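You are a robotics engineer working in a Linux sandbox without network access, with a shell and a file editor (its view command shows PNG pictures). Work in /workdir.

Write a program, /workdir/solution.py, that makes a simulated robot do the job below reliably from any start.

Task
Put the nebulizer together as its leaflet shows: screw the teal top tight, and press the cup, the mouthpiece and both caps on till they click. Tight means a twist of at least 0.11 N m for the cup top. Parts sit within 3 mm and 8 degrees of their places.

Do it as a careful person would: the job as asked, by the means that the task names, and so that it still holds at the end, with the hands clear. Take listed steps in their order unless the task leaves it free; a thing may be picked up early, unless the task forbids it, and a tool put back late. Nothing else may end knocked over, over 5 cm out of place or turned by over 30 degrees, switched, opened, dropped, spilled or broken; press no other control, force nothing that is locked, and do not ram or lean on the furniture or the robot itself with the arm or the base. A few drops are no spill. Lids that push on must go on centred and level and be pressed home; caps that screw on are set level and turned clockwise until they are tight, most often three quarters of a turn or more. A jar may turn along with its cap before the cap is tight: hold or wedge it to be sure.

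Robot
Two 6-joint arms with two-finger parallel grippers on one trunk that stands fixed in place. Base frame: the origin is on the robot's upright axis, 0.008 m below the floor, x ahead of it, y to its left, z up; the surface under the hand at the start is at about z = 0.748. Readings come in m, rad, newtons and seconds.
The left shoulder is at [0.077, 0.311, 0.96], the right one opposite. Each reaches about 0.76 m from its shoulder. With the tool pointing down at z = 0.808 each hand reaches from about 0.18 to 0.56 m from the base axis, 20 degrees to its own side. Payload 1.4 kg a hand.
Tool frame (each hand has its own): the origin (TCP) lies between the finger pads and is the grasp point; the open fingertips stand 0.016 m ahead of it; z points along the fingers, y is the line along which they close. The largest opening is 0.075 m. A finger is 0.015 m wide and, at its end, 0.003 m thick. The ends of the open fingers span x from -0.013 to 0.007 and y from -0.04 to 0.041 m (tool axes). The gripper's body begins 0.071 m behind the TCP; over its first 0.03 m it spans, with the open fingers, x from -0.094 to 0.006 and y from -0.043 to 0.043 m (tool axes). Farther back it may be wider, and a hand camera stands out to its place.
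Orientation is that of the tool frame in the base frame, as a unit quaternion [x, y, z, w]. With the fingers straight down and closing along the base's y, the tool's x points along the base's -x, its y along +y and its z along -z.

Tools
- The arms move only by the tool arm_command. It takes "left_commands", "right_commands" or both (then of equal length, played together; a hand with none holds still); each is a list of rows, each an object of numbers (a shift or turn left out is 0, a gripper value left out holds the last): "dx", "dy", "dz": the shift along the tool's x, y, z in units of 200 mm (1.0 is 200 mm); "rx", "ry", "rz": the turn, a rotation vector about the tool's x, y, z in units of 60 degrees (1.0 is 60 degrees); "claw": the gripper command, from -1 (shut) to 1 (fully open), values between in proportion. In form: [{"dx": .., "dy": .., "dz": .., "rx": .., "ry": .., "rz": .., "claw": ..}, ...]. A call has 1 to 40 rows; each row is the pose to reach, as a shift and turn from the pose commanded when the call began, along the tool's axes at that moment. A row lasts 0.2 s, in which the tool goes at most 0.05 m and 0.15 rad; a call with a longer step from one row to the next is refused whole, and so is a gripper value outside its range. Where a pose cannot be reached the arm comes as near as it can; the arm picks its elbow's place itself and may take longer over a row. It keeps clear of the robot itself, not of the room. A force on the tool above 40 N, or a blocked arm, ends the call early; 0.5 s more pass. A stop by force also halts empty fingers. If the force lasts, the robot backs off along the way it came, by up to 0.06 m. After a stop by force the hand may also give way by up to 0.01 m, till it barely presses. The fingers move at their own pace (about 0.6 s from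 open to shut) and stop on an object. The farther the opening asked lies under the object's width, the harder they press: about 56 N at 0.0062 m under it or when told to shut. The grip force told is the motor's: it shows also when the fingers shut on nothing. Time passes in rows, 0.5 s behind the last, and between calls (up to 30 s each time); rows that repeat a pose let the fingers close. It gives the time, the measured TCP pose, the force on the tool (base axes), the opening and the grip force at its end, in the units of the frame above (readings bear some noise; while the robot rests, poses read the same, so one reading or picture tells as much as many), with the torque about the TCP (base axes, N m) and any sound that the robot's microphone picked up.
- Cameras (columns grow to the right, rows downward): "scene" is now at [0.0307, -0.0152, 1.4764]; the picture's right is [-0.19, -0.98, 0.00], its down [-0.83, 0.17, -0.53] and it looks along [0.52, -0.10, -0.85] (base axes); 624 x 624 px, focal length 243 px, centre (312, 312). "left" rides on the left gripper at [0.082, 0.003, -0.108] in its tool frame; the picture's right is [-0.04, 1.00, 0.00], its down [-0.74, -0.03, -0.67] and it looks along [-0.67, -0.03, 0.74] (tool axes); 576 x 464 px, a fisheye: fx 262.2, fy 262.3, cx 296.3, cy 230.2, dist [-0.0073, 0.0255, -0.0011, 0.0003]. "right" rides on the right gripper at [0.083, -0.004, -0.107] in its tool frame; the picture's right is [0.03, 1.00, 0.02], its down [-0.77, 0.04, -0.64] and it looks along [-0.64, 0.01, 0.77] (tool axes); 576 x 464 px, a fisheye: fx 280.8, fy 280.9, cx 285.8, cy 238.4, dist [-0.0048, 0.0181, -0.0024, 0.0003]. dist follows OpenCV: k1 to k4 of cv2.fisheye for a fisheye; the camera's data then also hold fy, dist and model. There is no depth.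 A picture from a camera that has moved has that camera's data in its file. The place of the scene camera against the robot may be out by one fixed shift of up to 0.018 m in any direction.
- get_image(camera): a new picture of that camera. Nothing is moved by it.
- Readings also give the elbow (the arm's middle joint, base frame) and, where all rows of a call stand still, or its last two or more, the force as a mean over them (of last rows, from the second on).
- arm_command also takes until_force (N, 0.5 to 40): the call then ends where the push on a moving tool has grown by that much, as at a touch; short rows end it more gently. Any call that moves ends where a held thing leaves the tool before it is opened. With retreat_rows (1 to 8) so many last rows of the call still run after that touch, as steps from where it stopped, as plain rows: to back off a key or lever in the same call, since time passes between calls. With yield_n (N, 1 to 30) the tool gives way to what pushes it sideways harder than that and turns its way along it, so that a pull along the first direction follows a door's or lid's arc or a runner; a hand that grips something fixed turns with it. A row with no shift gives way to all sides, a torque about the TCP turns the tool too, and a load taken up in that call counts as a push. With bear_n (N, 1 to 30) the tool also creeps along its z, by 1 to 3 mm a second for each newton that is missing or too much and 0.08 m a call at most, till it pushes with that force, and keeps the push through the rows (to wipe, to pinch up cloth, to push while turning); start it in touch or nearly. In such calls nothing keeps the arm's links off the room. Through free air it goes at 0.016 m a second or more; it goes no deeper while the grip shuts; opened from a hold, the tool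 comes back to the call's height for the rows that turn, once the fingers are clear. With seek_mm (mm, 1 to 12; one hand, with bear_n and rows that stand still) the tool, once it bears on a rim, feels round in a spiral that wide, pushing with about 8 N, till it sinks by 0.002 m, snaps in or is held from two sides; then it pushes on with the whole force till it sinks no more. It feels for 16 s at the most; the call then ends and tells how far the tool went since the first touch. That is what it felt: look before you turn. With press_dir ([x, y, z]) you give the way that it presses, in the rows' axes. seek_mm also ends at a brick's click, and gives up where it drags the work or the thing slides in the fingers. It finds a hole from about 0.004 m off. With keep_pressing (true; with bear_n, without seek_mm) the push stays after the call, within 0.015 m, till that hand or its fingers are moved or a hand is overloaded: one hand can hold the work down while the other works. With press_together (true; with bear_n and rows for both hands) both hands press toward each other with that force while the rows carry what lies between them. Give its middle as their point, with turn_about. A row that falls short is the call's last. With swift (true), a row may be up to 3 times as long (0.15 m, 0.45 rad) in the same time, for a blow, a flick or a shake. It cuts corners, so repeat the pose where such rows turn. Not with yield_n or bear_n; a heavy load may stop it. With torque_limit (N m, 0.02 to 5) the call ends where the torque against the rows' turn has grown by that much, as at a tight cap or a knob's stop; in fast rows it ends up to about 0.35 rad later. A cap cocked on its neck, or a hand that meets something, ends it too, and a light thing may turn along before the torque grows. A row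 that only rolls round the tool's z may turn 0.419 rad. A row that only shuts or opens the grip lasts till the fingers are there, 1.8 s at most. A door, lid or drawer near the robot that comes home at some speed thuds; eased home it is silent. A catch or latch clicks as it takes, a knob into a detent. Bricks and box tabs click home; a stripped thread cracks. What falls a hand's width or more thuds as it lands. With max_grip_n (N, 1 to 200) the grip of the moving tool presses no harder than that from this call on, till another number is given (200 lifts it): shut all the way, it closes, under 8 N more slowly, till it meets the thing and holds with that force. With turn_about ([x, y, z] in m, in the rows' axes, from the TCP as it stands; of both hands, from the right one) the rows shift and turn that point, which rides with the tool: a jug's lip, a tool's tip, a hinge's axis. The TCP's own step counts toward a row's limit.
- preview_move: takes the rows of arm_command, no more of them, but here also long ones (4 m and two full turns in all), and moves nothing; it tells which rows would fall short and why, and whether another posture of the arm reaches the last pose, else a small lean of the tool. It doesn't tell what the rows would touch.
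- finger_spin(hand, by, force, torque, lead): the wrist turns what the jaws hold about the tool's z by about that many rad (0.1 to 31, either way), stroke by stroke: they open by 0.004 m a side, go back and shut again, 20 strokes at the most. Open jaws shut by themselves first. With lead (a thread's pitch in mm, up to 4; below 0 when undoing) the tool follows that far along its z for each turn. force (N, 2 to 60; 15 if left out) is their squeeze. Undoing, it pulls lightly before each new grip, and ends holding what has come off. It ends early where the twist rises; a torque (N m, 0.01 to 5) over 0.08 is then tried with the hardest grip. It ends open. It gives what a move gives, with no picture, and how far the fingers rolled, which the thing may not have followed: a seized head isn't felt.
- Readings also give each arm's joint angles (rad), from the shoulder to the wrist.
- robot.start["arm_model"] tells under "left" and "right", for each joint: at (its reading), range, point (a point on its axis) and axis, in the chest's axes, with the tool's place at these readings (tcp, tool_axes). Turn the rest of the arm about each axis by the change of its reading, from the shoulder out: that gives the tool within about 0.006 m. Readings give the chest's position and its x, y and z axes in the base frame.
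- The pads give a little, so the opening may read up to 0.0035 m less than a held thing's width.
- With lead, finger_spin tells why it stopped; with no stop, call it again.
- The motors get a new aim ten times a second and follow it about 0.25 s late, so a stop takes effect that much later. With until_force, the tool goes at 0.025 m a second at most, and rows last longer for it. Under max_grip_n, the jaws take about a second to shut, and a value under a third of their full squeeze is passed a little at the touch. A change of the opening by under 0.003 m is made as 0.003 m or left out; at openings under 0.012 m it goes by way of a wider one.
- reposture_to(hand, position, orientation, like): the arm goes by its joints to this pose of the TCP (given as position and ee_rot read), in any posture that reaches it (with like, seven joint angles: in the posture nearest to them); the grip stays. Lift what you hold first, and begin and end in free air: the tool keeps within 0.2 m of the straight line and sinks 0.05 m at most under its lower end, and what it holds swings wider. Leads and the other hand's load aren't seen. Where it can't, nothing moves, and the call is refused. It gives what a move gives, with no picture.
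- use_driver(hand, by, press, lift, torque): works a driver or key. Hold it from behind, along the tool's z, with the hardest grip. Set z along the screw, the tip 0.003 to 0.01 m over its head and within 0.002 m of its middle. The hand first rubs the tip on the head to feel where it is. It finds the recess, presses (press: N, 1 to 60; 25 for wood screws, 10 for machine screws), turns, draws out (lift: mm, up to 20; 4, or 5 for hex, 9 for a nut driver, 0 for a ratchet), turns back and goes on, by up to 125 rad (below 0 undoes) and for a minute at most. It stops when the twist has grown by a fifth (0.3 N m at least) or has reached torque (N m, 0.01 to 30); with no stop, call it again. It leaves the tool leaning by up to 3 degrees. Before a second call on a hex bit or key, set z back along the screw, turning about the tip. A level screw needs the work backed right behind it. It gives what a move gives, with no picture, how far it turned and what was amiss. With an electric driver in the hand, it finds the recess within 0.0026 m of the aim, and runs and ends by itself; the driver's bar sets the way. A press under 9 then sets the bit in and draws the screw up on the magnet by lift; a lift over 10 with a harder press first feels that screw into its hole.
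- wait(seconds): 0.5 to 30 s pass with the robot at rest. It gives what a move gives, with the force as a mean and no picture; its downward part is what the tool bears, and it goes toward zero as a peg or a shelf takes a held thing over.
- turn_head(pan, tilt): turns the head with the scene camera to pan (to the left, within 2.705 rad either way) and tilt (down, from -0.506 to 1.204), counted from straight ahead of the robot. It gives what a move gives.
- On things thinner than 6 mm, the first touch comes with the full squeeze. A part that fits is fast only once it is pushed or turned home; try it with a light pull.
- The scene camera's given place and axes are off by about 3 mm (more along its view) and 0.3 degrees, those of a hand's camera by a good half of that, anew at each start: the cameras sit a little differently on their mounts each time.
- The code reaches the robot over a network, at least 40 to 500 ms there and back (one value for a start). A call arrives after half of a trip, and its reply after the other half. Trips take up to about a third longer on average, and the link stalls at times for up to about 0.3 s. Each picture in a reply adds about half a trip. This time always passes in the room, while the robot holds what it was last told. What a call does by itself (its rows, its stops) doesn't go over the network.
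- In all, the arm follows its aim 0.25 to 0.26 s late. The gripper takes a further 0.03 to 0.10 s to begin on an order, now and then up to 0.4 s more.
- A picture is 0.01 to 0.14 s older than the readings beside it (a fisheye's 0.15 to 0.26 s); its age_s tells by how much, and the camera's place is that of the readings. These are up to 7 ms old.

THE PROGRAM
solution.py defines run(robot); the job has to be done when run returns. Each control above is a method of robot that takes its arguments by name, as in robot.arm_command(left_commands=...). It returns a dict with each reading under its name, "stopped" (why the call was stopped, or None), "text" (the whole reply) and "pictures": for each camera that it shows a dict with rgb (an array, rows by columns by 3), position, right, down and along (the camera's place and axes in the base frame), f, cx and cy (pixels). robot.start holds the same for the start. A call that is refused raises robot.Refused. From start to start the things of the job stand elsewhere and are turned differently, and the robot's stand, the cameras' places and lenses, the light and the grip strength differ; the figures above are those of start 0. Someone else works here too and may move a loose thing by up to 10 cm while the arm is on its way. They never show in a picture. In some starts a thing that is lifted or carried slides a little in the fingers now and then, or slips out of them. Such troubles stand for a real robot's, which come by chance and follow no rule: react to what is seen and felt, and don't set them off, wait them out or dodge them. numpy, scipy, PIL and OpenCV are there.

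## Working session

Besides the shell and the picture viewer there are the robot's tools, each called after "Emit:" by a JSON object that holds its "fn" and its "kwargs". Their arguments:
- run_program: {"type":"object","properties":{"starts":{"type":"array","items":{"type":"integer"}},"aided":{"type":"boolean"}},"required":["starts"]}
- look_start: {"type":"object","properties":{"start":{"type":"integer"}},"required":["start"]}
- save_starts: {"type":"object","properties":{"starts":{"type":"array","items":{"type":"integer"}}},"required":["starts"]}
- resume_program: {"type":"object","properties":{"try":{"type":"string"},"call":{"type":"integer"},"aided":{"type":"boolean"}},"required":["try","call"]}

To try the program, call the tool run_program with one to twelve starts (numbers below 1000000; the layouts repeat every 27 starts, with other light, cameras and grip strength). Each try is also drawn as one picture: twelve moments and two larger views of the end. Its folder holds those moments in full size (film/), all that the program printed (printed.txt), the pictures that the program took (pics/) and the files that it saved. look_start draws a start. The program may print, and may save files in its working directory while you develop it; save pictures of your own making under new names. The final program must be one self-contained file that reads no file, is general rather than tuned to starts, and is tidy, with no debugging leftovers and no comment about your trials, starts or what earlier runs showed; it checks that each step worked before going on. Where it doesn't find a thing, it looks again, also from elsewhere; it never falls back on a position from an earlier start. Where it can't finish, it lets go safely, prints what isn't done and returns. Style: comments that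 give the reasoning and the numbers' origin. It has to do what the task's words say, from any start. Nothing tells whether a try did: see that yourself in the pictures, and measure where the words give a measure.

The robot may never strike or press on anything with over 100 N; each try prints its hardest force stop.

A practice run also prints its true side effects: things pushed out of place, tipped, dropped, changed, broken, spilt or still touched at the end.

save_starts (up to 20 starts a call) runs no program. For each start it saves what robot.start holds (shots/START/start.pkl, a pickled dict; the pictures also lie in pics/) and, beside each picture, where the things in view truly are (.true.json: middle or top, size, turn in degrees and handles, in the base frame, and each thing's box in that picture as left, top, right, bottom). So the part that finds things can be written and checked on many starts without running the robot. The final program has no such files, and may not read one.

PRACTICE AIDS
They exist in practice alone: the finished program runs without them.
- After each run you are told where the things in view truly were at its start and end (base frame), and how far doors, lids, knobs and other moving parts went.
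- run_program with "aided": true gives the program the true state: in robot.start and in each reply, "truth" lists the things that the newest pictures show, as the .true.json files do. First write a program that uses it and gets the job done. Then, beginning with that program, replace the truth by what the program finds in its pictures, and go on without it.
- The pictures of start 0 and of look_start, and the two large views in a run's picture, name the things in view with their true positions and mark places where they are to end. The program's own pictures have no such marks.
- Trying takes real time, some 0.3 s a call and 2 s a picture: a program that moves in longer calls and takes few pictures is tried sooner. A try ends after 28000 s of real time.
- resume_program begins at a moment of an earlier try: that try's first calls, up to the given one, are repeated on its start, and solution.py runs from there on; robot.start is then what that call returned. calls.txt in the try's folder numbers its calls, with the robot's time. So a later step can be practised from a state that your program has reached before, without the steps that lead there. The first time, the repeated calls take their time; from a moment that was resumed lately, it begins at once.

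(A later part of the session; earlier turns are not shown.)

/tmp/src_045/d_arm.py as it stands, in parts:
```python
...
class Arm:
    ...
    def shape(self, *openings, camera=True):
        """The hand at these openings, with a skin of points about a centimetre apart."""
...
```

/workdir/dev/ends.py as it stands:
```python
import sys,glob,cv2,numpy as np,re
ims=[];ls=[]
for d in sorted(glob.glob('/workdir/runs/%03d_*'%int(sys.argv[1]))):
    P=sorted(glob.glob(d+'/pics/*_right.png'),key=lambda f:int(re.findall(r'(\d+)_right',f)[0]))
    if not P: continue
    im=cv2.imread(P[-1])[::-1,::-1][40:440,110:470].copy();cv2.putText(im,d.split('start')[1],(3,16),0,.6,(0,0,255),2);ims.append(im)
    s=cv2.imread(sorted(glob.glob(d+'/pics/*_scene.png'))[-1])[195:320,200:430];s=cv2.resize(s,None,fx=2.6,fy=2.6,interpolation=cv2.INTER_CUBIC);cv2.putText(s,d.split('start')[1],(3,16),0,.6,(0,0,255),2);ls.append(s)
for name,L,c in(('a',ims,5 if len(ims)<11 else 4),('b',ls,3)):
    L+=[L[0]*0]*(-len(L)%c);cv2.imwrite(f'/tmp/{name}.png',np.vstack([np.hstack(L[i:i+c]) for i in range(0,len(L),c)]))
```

View /tmp/a.png

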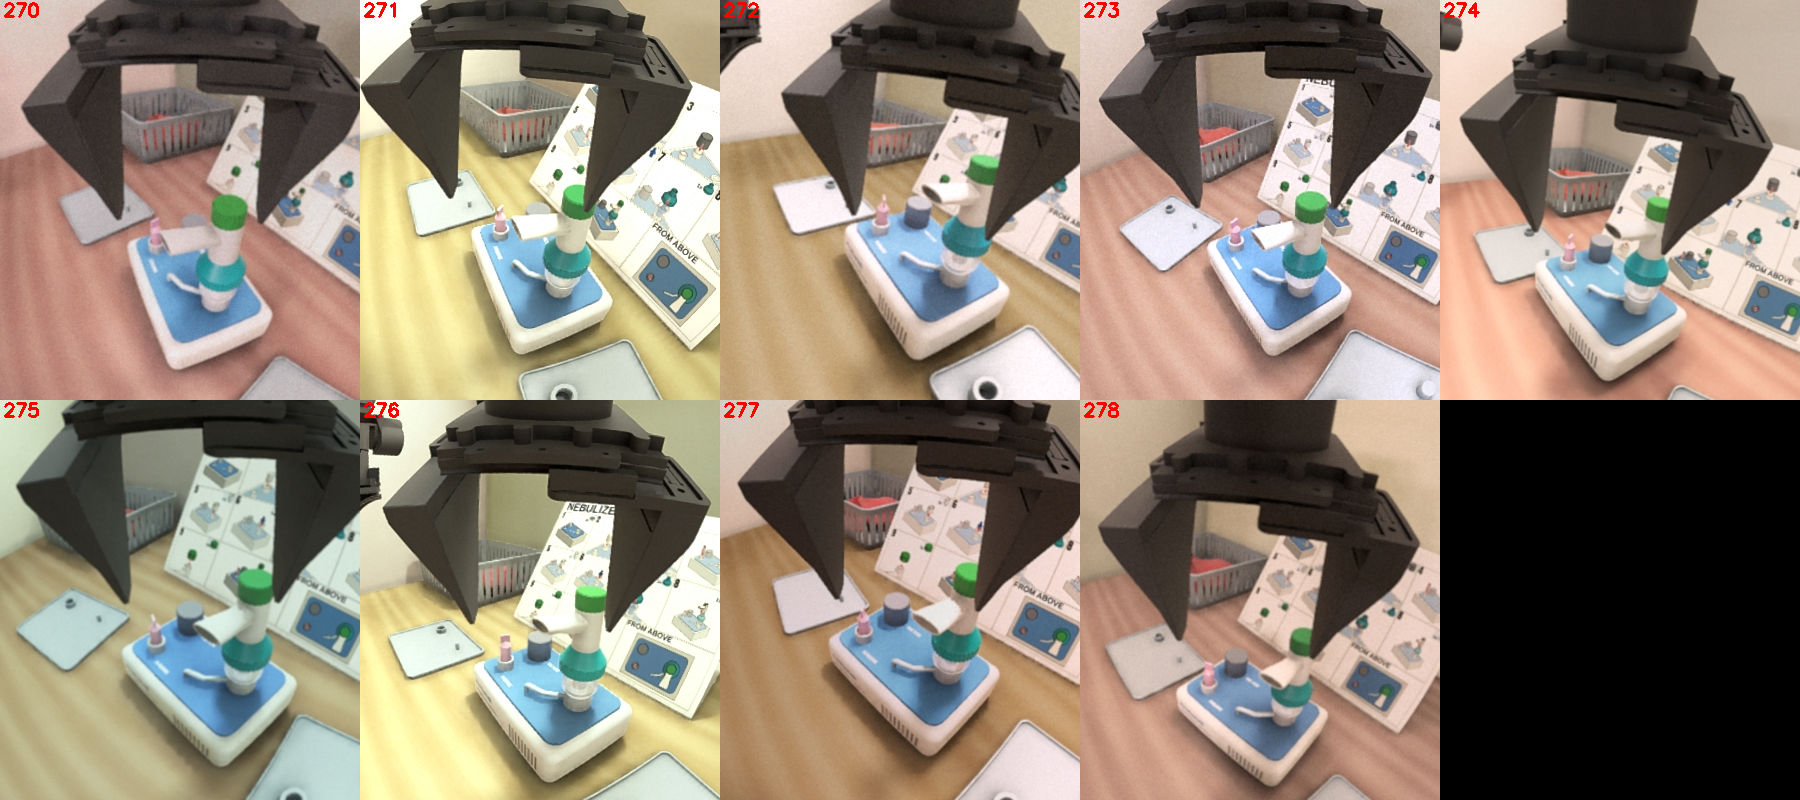

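View /tmp/b.png

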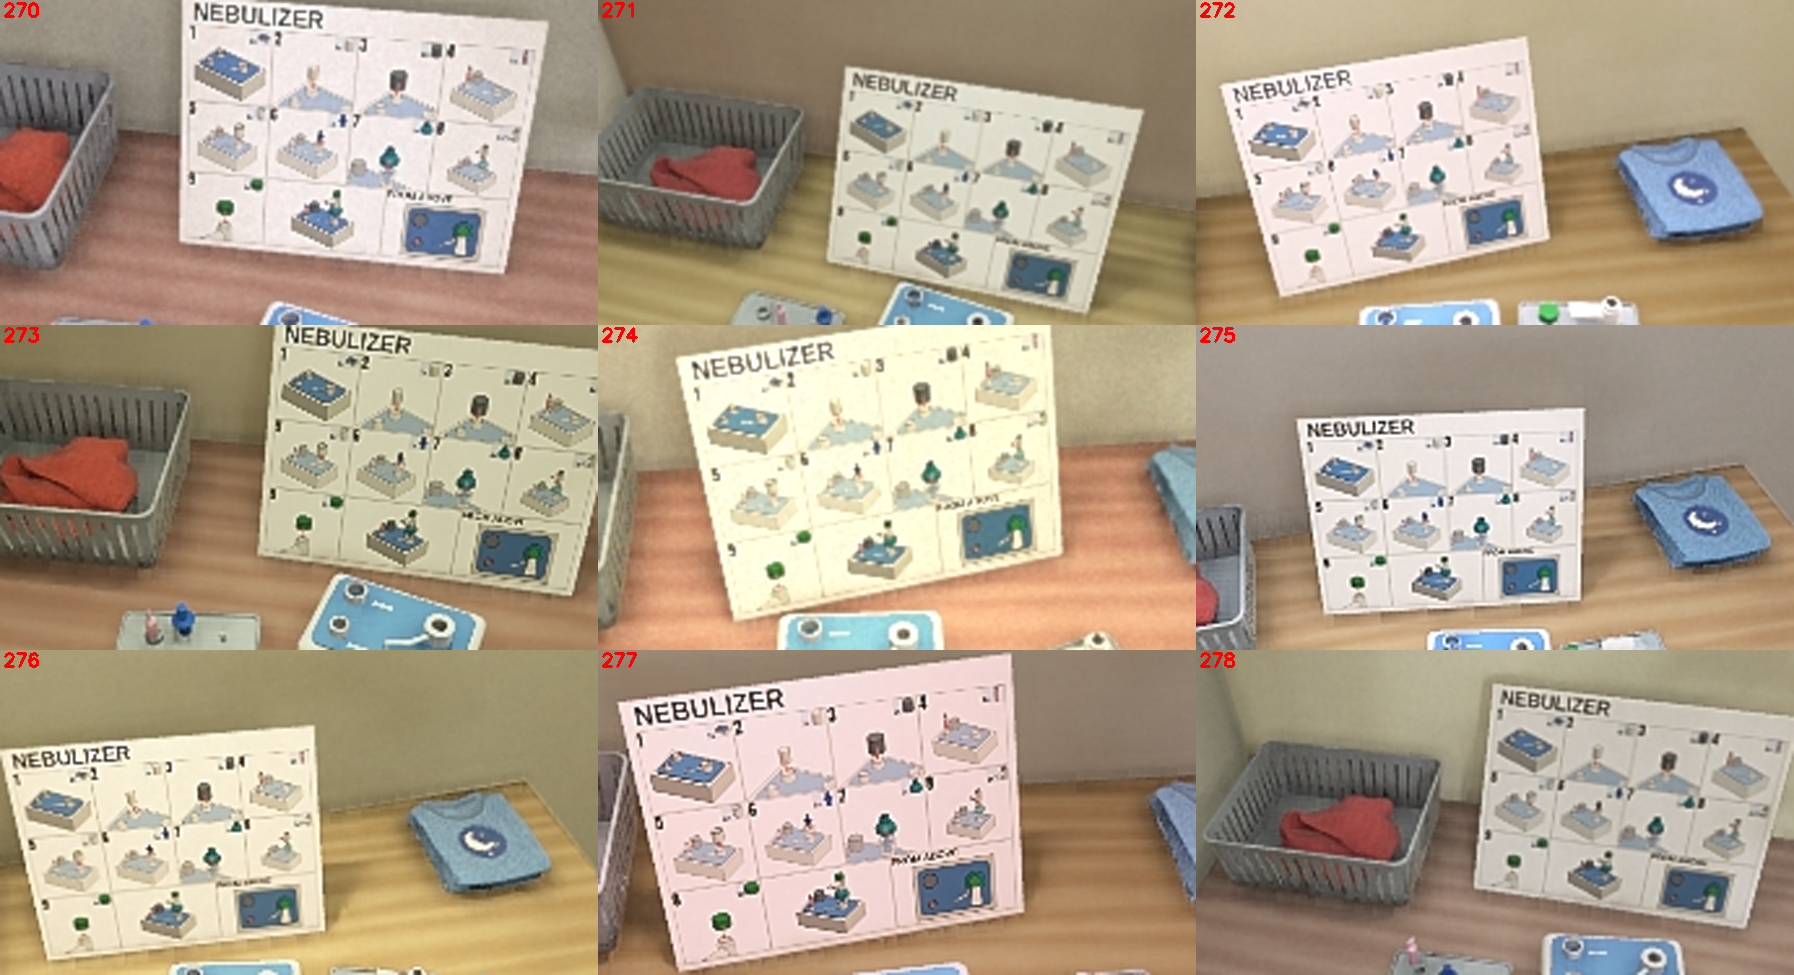

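View /workdir/runs/045_start275/film.png

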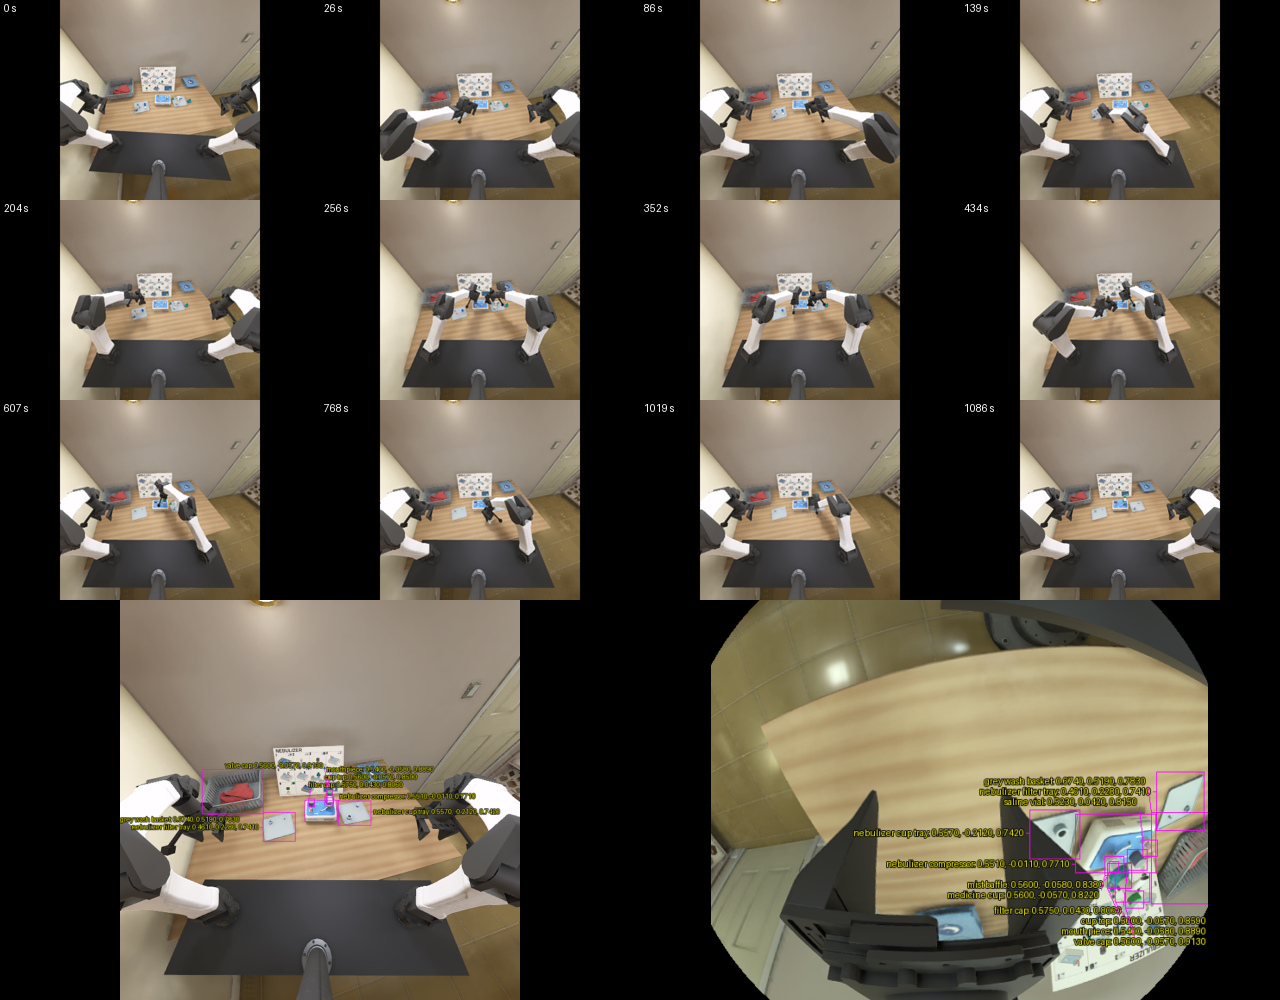

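Emit:
{"fn": "run_program", "kwargs": {"starts": [279,280,281,282,283,284,285,286,287]}}

```text
start 279: the program ran to its end; ended at 881 s after 633 calls; force stops 0; side effects: none; picture: runs/046_start279/film.png
truly, at the start (base frame, m): nebulizer compressor middle [0.537, 0.055, 0.774], turned -76.0 degrees; air filter middle [0.415, 0.243, 0.751], turned 68.0 degrees; saline vial middle [0.496, 0.254, 0.763], turned 157.0 degrees; mist baffle middle [0.484, 0.197, 0.761], turned 166.0 degrees; filter cap middle [0.415, 0.291, 0.754], turned 81.0 degrees; medicine cup middle [0.49, -0.21, 0.758], turned -80.0 degrees; cup top middle [0.54, -0.332, 0.755], turned 69.0 degrees; mouthpiece middle [0.567, -0.196, 0.762], turned -174.0 degrees; valve cap middle [0.543, -0.127, 0.746], turned -87.0 degrees; nebulizer filter tray middle [0.475, 0.252, 0.743], turned -83.0 degrees; nebulizer cup tray middle [0.527, -0.18, 0.744], turned -84.0 degrees
truly, at the end (base frame, m): nebulizer compressor middle [0.537, 0.054, 0.774], turned -76.0 degrees; saline vial middle [0.497, 0.101, 0.819], turned 128.0 degrees; mist baffle middle [0.556, 0.01, 0.843], turned 149.0 degrees; filter cap middle [0.549, 0.115, 0.81], turned 64.0 degrees; medicine cup middle [0.556, 0.01, 0.826], turned -164.0 degrees; cup top middle [0.556, 0.01, 0.865], turned -145.0 degrees; mouthpiece middle [0.536, 0.007, 0.896], turned -79.0 degrees; valve cap middle [0.556, 0.011, 0.921], turned -70.0 degrees; nebulizer filter tray middle [0.469, 0.252, 0.743], turned -82.0 degrees; nebulizer cup tray middle [0.527, -0.18, 0.744], turned -84.0 degrees
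The nebulizer is assembled.

start 280: the program ran to its end; ended at 792 s after 578 calls; force stops 0; side effects: none; picture: runs/046_start280/film.png
truly, at the start (base frame, m): nebulizer compressor middle [0.53, -0.043, 0.777], turned -97.0 degrees; air filter middle [0.462, 0.19, 0.754], turned -155.0 degrees; saline vial middle [0.529, 0.277, 0.762], turned -4.0 degrees; mist baffle middle [0.508, 0.153, 0.764], turned 120.0 degrees; filter cap middle [0.506, 0.231, 0.757], turned 72.0 degrees; medicine cup middle [0.476, -0.229, 0.769], turned -23.0 degrees; cup top middle [0.446, -0.321, 0.762], turned -166.0 degrees; mouthpiece middle [0.533, -0.302, 0.765], turned 169.0 degrees; valve cap middle [0.556, -0.228, 0.749], turned -92.0 degrees; nebulizer cup tray middle [0.501, -0.276, 0.747], turned -101.0 degrees; nebulizer filter tray middle [0.497, 0.184, 0.746], turned -91.0 degrees
truly, at the end (base frame, m): nebulizer compressor middle [0.53, -0.043, 0.777], turned -97.0 degrees; saline vial middle [0.511, 0.014, 0.821], turned -29.0 degrees; mist baffle middle [0.531, -0.09, 0.844], turned 96.0 degrees; filter cap middle [0.562, 0.008, 0.812], turned 62.0 degrees; medicine cup middle [0.532, -0.09, 0.828], turned -14.0 degrees; cup top middle [0.532, -0.09, 0.866], turned -159.0 degrees; mouthpiece middle [0.512, -0.088, 0.896], turned -96.0 degrees; valve cap middle [0.532, -0.09, 0.92], turned -85.0 degrees; nebulizer cup tray middle [0.495, -0.277, 0.747], turned -101.0 degrees; nebulizer filter tray middle [0.497, 0.184, 0.746], turned -91.0 degrees
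The nebulizer is assembled.

start 281: the program ran to its end; ended at 887 s after 577 calls; force stops 0; side effects: none; picture: runs/046_start281/film.png
truly, at the start (base frame, m): nebulizer compressor middle [0.56, -0.032, 0.786], turned -84.0 degrees; air filter middle [0.508, 0.15, 0.762], turned -89.0 degrees; saline vial middle [0.56, 0.217, 0.774], turned -171.0 degrees; mist baffle middle [0.595, 0.128, 0.772], turned -36.0 degrees; filter cap middle [0.512, 0.224, 0.765], turned -63.0 degrees; medicine cup middle [0.472, -0.22, 0.778], turned -87.0 degrees; cup top middle [0.498, -0.392, 0.766], turned 89.0 degrees; mouthpiece middle [0.551, -0.282, 0.774], turned -177.0 degrees; valve cap middle [0.522, -0.207, 0.756], turned -176.0 degrees; nebulizer cup tray middle [0.51, -0.263, 0.755], turned -87.0 degrees; nebulizer filter tray middle [0.545, 0.195, 0.753], turned -89.0 degrees
truly, at the end (base frame, m): nebulizer compressor middle [0.56, -0.032, 0.786], turned -84.0 degrees; saline vial middle [0.525, 0.023, 0.834], turned -179.0 degrees; mist baffle middle [0.574, -0.081, 0.86], turned -43.0 degrees; filter cap middle [0.581, 0.03, 0.825], turned -88.0 degrees; medicine cup middle [0.574, -0.081, 0.842], turned -68.0 degrees; cup top middle [0.574, -0.081, 0.883], turned 67.0 degrees; mouthpiece middle [0.552, -0.083, 0.916], turned -85.0 degrees; valve cap middle [0.574, -0.081, 0.942], turned 162.0 degrees; nebulizer cup tray middle [0.507, -0.264, 0.755], turned -86.0 degrees; nebulizer filter tray middle [0.545, 0.195, 0.753], turned -89.0 degrees
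The nebulizer is assembled.

start 282: the program ran to its end; ended at 1037 s after 735 calls; force stops 0; side effects: none; picture: runs/046_start282/film.png
truly, at the start (base frame, m): nebulizer compressor middle [0.534, -0.083, 0.776], turned -99.0 degrees; air filter middle [0.496, 0.101, 0.751], turned -97.0 degrees; saline vial middle [0.589, 0.159, 0.764], turned -150.0 degrees; mist baffle middle [0.568, 0.124, 0.762], turned 110.0 degrees; filter cap middle [0.521, 0.177, 0.754], turned 20.0 degrees; medicine cup middle [0.477, -0.319, 0.758], turned 6.0 degrees; cup top middle [0.424, -0.339, 0.759], turned 165.0 degrees; mouthpiece middle [0.531, -0.357, 0.752], turned -78.0 degrees; valve cap middle [0.545, -0.282, 0.745], turned -133.0 degrees; nebulizer cup tray middle [0.486, -0.31, 0.744], turned -116.0 degrees
truly, at the end (base frame, m): nebulizer compressor middle [0.534, -0.083, 0.776], turned -99.0 degrees; saline vial middle [0.513, -0.018, 0.825], turned -160.0 degrees; mist baffle middle [0.534, -0.135, 0.851], turned 88.0 degrees; filter cap middle [0.571, -0.027, 0.816], turned -2.0 degrees; medicine cup middle [0.534, -0.135, 0.833], turned -36.0 degrees; cup top middle [0.534, -0.135, 0.875], turned -137.0 degrees; mouthpiece middle [0.512, -0.132, 0.909], turned -97.0 degrees; valve cap middle [0.535, -0.135, 0.935], turned -131.0 degrees; nebulizer cup tray middle [0.484, -0.31, 0.744], turned -116.0 degrees; nebulizer filter tray middle [0.54, 0.142, 0.742], turned -97.0 degrees
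The nebulizer is assembled.

start 283: the program ran to its end; ended at 1124 s after 697 calls; force stops 0; side effects: none; picture: runs/046_start283/film.png
truly, at the start (base frame, m): nebulizer compressor middle [0.509, 0.035, 0.787], turned -91.0 degrees; air filter middle [0.487, 0.255, 0.763], turned -88.0 degrees; saline vial middle [0.566, 0.304, 0.776], turned -166.0 degrees; mist baffle middle [0.55, 0.266, 0.773], turned -169.0 degrees; filter cap middle [0.51, 0.316, 0.766], turned 115.0 degrees; medicine cup middle [0.462, -0.161, 0.779], turned -65.0 degrees; cup top middle [0.466, -0.315, 0.767], turned 4.0 degrees; mouthpiece middle [0.543, -0.21, 0.775], turned 171.0 degrees; valve cap middle [0.571, -0.125, 0.758], turned -77.0 degrees; nebulizer filter tray middle [0.522, 0.278, 0.755], turned -79.0 degrees; nebulizer cup tray middle [0.509, -0.183, 0.757], turned -99.0 degrees
truly, at the end (base frame, m): nebulizer compressor middle [0.509, 0.035, 0.787], turned -91.0 degrees; saline vial middle [0.482, 0.093, 0.834], turned 180.0 degrees; mist baffle middle [0.517, -0.014, 0.858], turned 175.0 degrees; filter cap middle [0.537, 0.092, 0.825], turned 97.0 degrees; medicine cup middle [0.517, -0.014, 0.841], turned -48.0 degrees; cup top middle [0.517, -0.014, 0.881], turned -129.0 degrees; mouthpiece middle [0.495, -0.013, 0.913], turned -92.0 degrees; valve cap middle [0.517, -0.014, 0.938], turned -123.0 degrees; nebulizer filter tray middle [0.522, 0.278, 0.755], turned -79.0 degrees; nebulizer cup tray middle [0.507, -0.183, 0.757], turned -100.0 degrees
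mouthpiece: the right hand was stopped: out of reach
mouthpiece: the right hand was stopped: out of reach
The nebulizer is assembled.

start 284: the program ran to its end; ended at 974 s after 611 calls; force stops 0; side effects: none; picture: runs/046_start284/film.png
truly, at the start (base frame, m): nebulizer compressor middle [0.518, -0.001, 0.79], turned -87.0 degrees; air filter middle [0.474, 0.184, 0.765], turned 90.0 degrees; saline vial middle [0.513, 0.286, 0.778], turned 83.0 degrees; mist baffle middle [0.517, 0.185, 0.776], turned 30.0 degrees; filter cap middle [0.47, 0.283, 0.768], turned 4.0 degrees; medicine cup middle [0.447, -0.223, 0.782], turned -70.0 degrees; cup top middle [0.509, -0.385, 0.77], turned 167.0 degrees; mouthpiece middle [0.538, -0.257, 0.777], turned -160.0 degrees; valve cap middle [0.522, -0.188, 0.76], turned -155.0 degrees; nebulizer cup tray middle [0.494, -0.252, 0.759], turned -70.0 degrees; nebulizer filter tray middle [0.49, 0.216, 0.757], turned -89.0 degrees
truly, at the end (base frame, m): nebulizer compressor middle [0.612, -0.019, 0.79], turned -84.0 degrees; saline vial middle [0.578, 0.035, 0.836], turned 61.0 degrees; mist baffle middle [0.626, -0.067, 0.861], turned 22.0 degrees; filter cap middle [0.633, 0.041, 0.827], turned -11.0 degrees; medicine cup middle [0.626, -0.067, 0.843], turned -61.0 degrees; cup top middle [0.626, -0.067, 0.883], turned 162.0 degrees; mouthpiece middle [0.605, -0.07, 0.915], turned -82.0 degrees; valve cap middle [0.626, -0.067, 0.941], turned -147.0 degrees; nebulizer cup tray middle [0.49, -0.252, 0.759], turned -70.0 degrees; nebulizer filter tray middle [0.49, 0.217, 0.757], turned -89.0 degrees
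The nebulizer is assembled.

start 285: the program ran to its end; ended at 1028 s after 654 calls; force stops 0; side effects: none; picture: runs/046_start285/film.png
truly, at the start (base frame, m): nebulizer compressor middle [0.548, 0.054, 0.785], turned -68.0 degrees; air filter middle [0.451, 0.233, 0.761], turned 168.0 degrees; saline vial middle [0.508, 0.346, 0.774], turned -2.0 degrees; mist baffle middle [0.499, 0.25, 0.772], turned -55.0 degrees; filter cap middle [0.534, 0.286, 0.764], turned 103.0 degrees; medicine cup middle [0.503, -0.143, 0.778], turned -139.0 degrees; cup top middle [0.531, -0.331, 0.765], turned -40.0 degrees; mouthpiece middle [0.581, -0.201, 0.773], turned -176.0 degrees; valve cap middle [0.558, -0.138, 0.756], turned 130.0 degrees; nebulizer filter tray middle [0.478, 0.289, 0.753], turned -100.0 degrees; nebulizer cup tray middle [0.541, -0.184, 0.755], turned -86.0 degrees
truly, at the end (base frame, m): nebulizer compressor middle [0.548, 0.054, 0.785], turned -69.0 degrees; saline vial middle [0.5, 0.097, 0.832], turned -33.0 degrees; mist baffle middle [0.574, 0.011, 0.857], turned -79.0 degrees; filter cap middle [0.552, 0.117, 0.823], turned 140.0 degrees; medicine cup middle [0.573, 0.011, 0.839], turned -124.0 degrees; cup top middle [0.573, 0.011, 0.88], turned 86.0 degrees; mouthpiece middle [0.553, 0.004, 0.911], turned -71.0 degrees; valve cap middle [0.573, 0.011, 0.937], turned 119.0 degrees; nebulizer filter tray middle [0.479, 0.289, 0.753], turned -100.0 degrees; nebulizer cup tray middle [0.537, -0.185, 0.755], turned -86.0 degrees
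valve cap: the valve cap is no longer where it was
valve cap: the valve cap is no longer where it was
The nebulizer is assembled.

start 286: the program ran to its end; ended at 1226 s after 681 calls; force stops 0; side effects: none; picture: runs/046_start286/film.png
truly, at the start (base frame, m): nebulizer compressor middle [0.519, 0.067, 0.79], turned -85.0 degrees; air filter middle [0.448, 0.258, 0.764], turned -87.0 degrees; saline vial middle [0.503, 0.347, 0.777], turned 20.0 degrees; mist baffle middle [0.488, 0.281, 0.775], turned 157.0 degrees; filter cap middle [0.426, 0.367, 0.767], turned -158.0 degrees; medicine cup middle [0.459, -0.104, 0.781], turned -48.0 degrees; cup top middle [0.454, -0.171, 0.773], turned -180.0 degrees; mouthpiece middle [0.536, -0.172, 0.777], turned 180.0 degrees; valve cap middle [0.533, -0.083, 0.759], turned 103.0 degrees; nebulizer filter tray middle [0.485, 0.305, 0.755], turned -87.0 degrees; nebulizer cup tray middle [0.495, -0.15, 0.757], turned -90.0 degrees
truly, at the end (base frame, m): nebulizer compressor middle [0.519, 0.067, 0.79], turned -85.0 degrees; saline vial middle [0.484, 0.124, 0.839], turned -7.0 degrees; mist baffle middle [0.532, 0.016, 0.865], turned 117.0 degrees; filter cap middle [0.542, 0.13, 0.829], turned 167.0 degrees; medicine cup middle [0.532, 0.016, 0.846], turned -44.0 degrees; cup top middle [0.532, 0.016, 0.889], turned 141.0 degrees; mouthpiece middle [0.509, 0.014, 0.922], turned -86.0 degrees; valve cap middle [0.532, 0.016, 0.949], turned 47.0 degrees; nebulizer filter tray middle [0.484, 0.305, 0.755], turned -87.0 degrees; nebulizer cup tray middle [0.491, -0.151, 0.757], turned -90.0 degrees
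mouthpiece: the right hand was stopped: stopped in row 7 (right hand): the held thing left the tool; the commanded pose is now the measured one
The nebulizer is assembled.

start 287: the program ran to its end; ended at 978 s after 569 calls; force stops 0; side effects: none; picture: runs/046_start287/film.png
truly, at the start (base frame, m): nebulizer compressor middle [0.508, -0.014, 0.786], turned -99.0 degrees; air filter middle [0.501, 0.184, 0.761], turned -88.0 degrees; saline vial middle [0.509, 0.329, 0.77], turned 86.0 degrees; mist baffle middle [0.579, 0.231, 0.772], turned 150.0 degrees; filter cap middle [0.499, 0.291, 0.764], turned 65.0 degrees; medicine cup middle [0.422, -0.149, 0.777], turned -51.0 degrees; cup top middle [0.44, -0.345, 0.765], turned -24.0 degrees; mouthpiece middle [0.5, -0.25, 0.774], turned 169.0 degrees; valve cap middle [0.509, -0.179, 0.756], turned 155.0 degrees; nebulizer cup tray middle [0.464, -0.222, 0.754], turned -101.0 degrees
truly, at the end (base frame, m): nebulizer compressor middle [0.508, -0.014, 0.786], turned -99.0 degrees; saline vial middle [0.488, 0.05, 0.835], turned 58.0 degrees; mist baffle middle [0.508, -0.066, 0.861], turned 94.0 degrees; filter cap middle [0.545, 0.041, 0.825], turned -6.0 degrees; medicine cup middle [0.509, -0.066, 0.843], turned -61.0 degrees; cup top middle [0.509, -0.066, 0.884], turned -152.0 degrees; mouthpiece middle [0.486, -0.063, 0.918], turned -97.0 degrees; valve cap middle [0.508, -0.066, 0.945], turned 146.0 degrees; nebulizer cup tray middle [0.463, -0.223, 0.754], turned -101.0 degrees; nebulizer filter tray middle [0.538, 0.231, 0.752], turned -88.0 degrees
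The nebulizer is assembled.
```

```bash
cd /workdir; python3 dev/ends.py 46; ls runs/046_start284/film; ls runs/046_start284/pics | head -12; python3 - <<'EOF'
import glob,cv2,numpy as np,os
rows=[]
for s in (284,285,286):
    F=sorted(f for f in glob.glob(f'/workdir/runs/046_start{s}/film/*.png'))
    ims=[]
    for f in F:
        im=cv2.imread(f)
        if im.shape[:2]!=(624,624): continue
        c=cv2.resize(im[240:390,210:430],None,fx=1.4,fy=1.4,interpolation=cv2.INTER_CUBIC);cv2.putText(c,f'{s} '+os.path.basename(f)[:14],(3,14),0,.45,(0,0,255),1);ims.append(c)
    ims=ims[:12];ims+=[ims[0]*0]*(12-len(ims))
    rows+=[np.hstack(ims[:6]),np.hstack(ims[6:])]
cv2.imwrite('/tmp/c.png',np.vstack(rows))
EOF
```

```text
00_0s.png
01_24s.png
02_84s.png
03_138s.png
04_172s.png
05_244s.png
06_305s.png
07_442s.png
08_545s.png
09_670s.png
10_919s.png
11_974s.png
000_left.json
000_left.png
000_right.json
000_right.png
000_scene.json
000_scene.png
002_left.json
002_left.png
004_right.json
004_right.png
006_scene.json
006_scene.pngTraceback (most recent call last):
  File "<stdin>", line 10, in <module>
IndexError: list index out of range
```

```bash
cd /workdir; head -30 runs/046_start284/calls.txt | tr '\n' ';'; python3 - <<'EOF'
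import glob,cv2,numpy as np,os
d='/workdir/runs/046_start284/'
print(cv2.imread(d+'film/00_0s.png').shape)
ims=[]
for f in [d+'film/00_0s.png',d+'pics/006_scene.png']+sorted(glob.glob(d+'film/*.png'))[1:7]:
    im=cv2.resize(cv2.imread(f),(624,624))
    c=cv2.resize(im[200:420,160:470],None,fx=1.45,fy=1.45,interpolation=cv2.INTER_CUBIC);cv2.putText(c,os.path.basename(f),(3,14),0,.5,(0,0,255),1);ims.append(c)
cv2.imwrite('/tmp/c.png',np.vstack([np.hstack(ims[:4]),np.hstack(ims[4:])]))
EOF
```

```text
1 1.2 s reposture_to;2 1.4 s get_image;3 2.5 s reposture_to;4 2.7 s get_image;5 4.2 s turn_head;6 4.4 s get_image;7 11.6 s arm_command;8 11.8 s get_image;9 14.6 s arm_command;10 14.8 s get_image;11 18.6 s arm_command;12 18.8 s get_image;13 23.6 s arm_command;14 23.9 s get_image;15 27.2 s arm_command;16 27.4 s get_image;17 32.2 s arm_command;18 32.4 s get_image;19 35.0 s arm_command;20 35.2 s get_image;21 37.7 s arm_command;22 37.9 s get_image;23 66.3 s arm_command;24 71.7 s arm_command;25 71.8 s get_image;26 74.8 s arm_command;27 75.0 s get_image;28 79.1 s arm_command;29 79.3 s get_image;30 84.2 s arm_command;(400, 640, 3)
```

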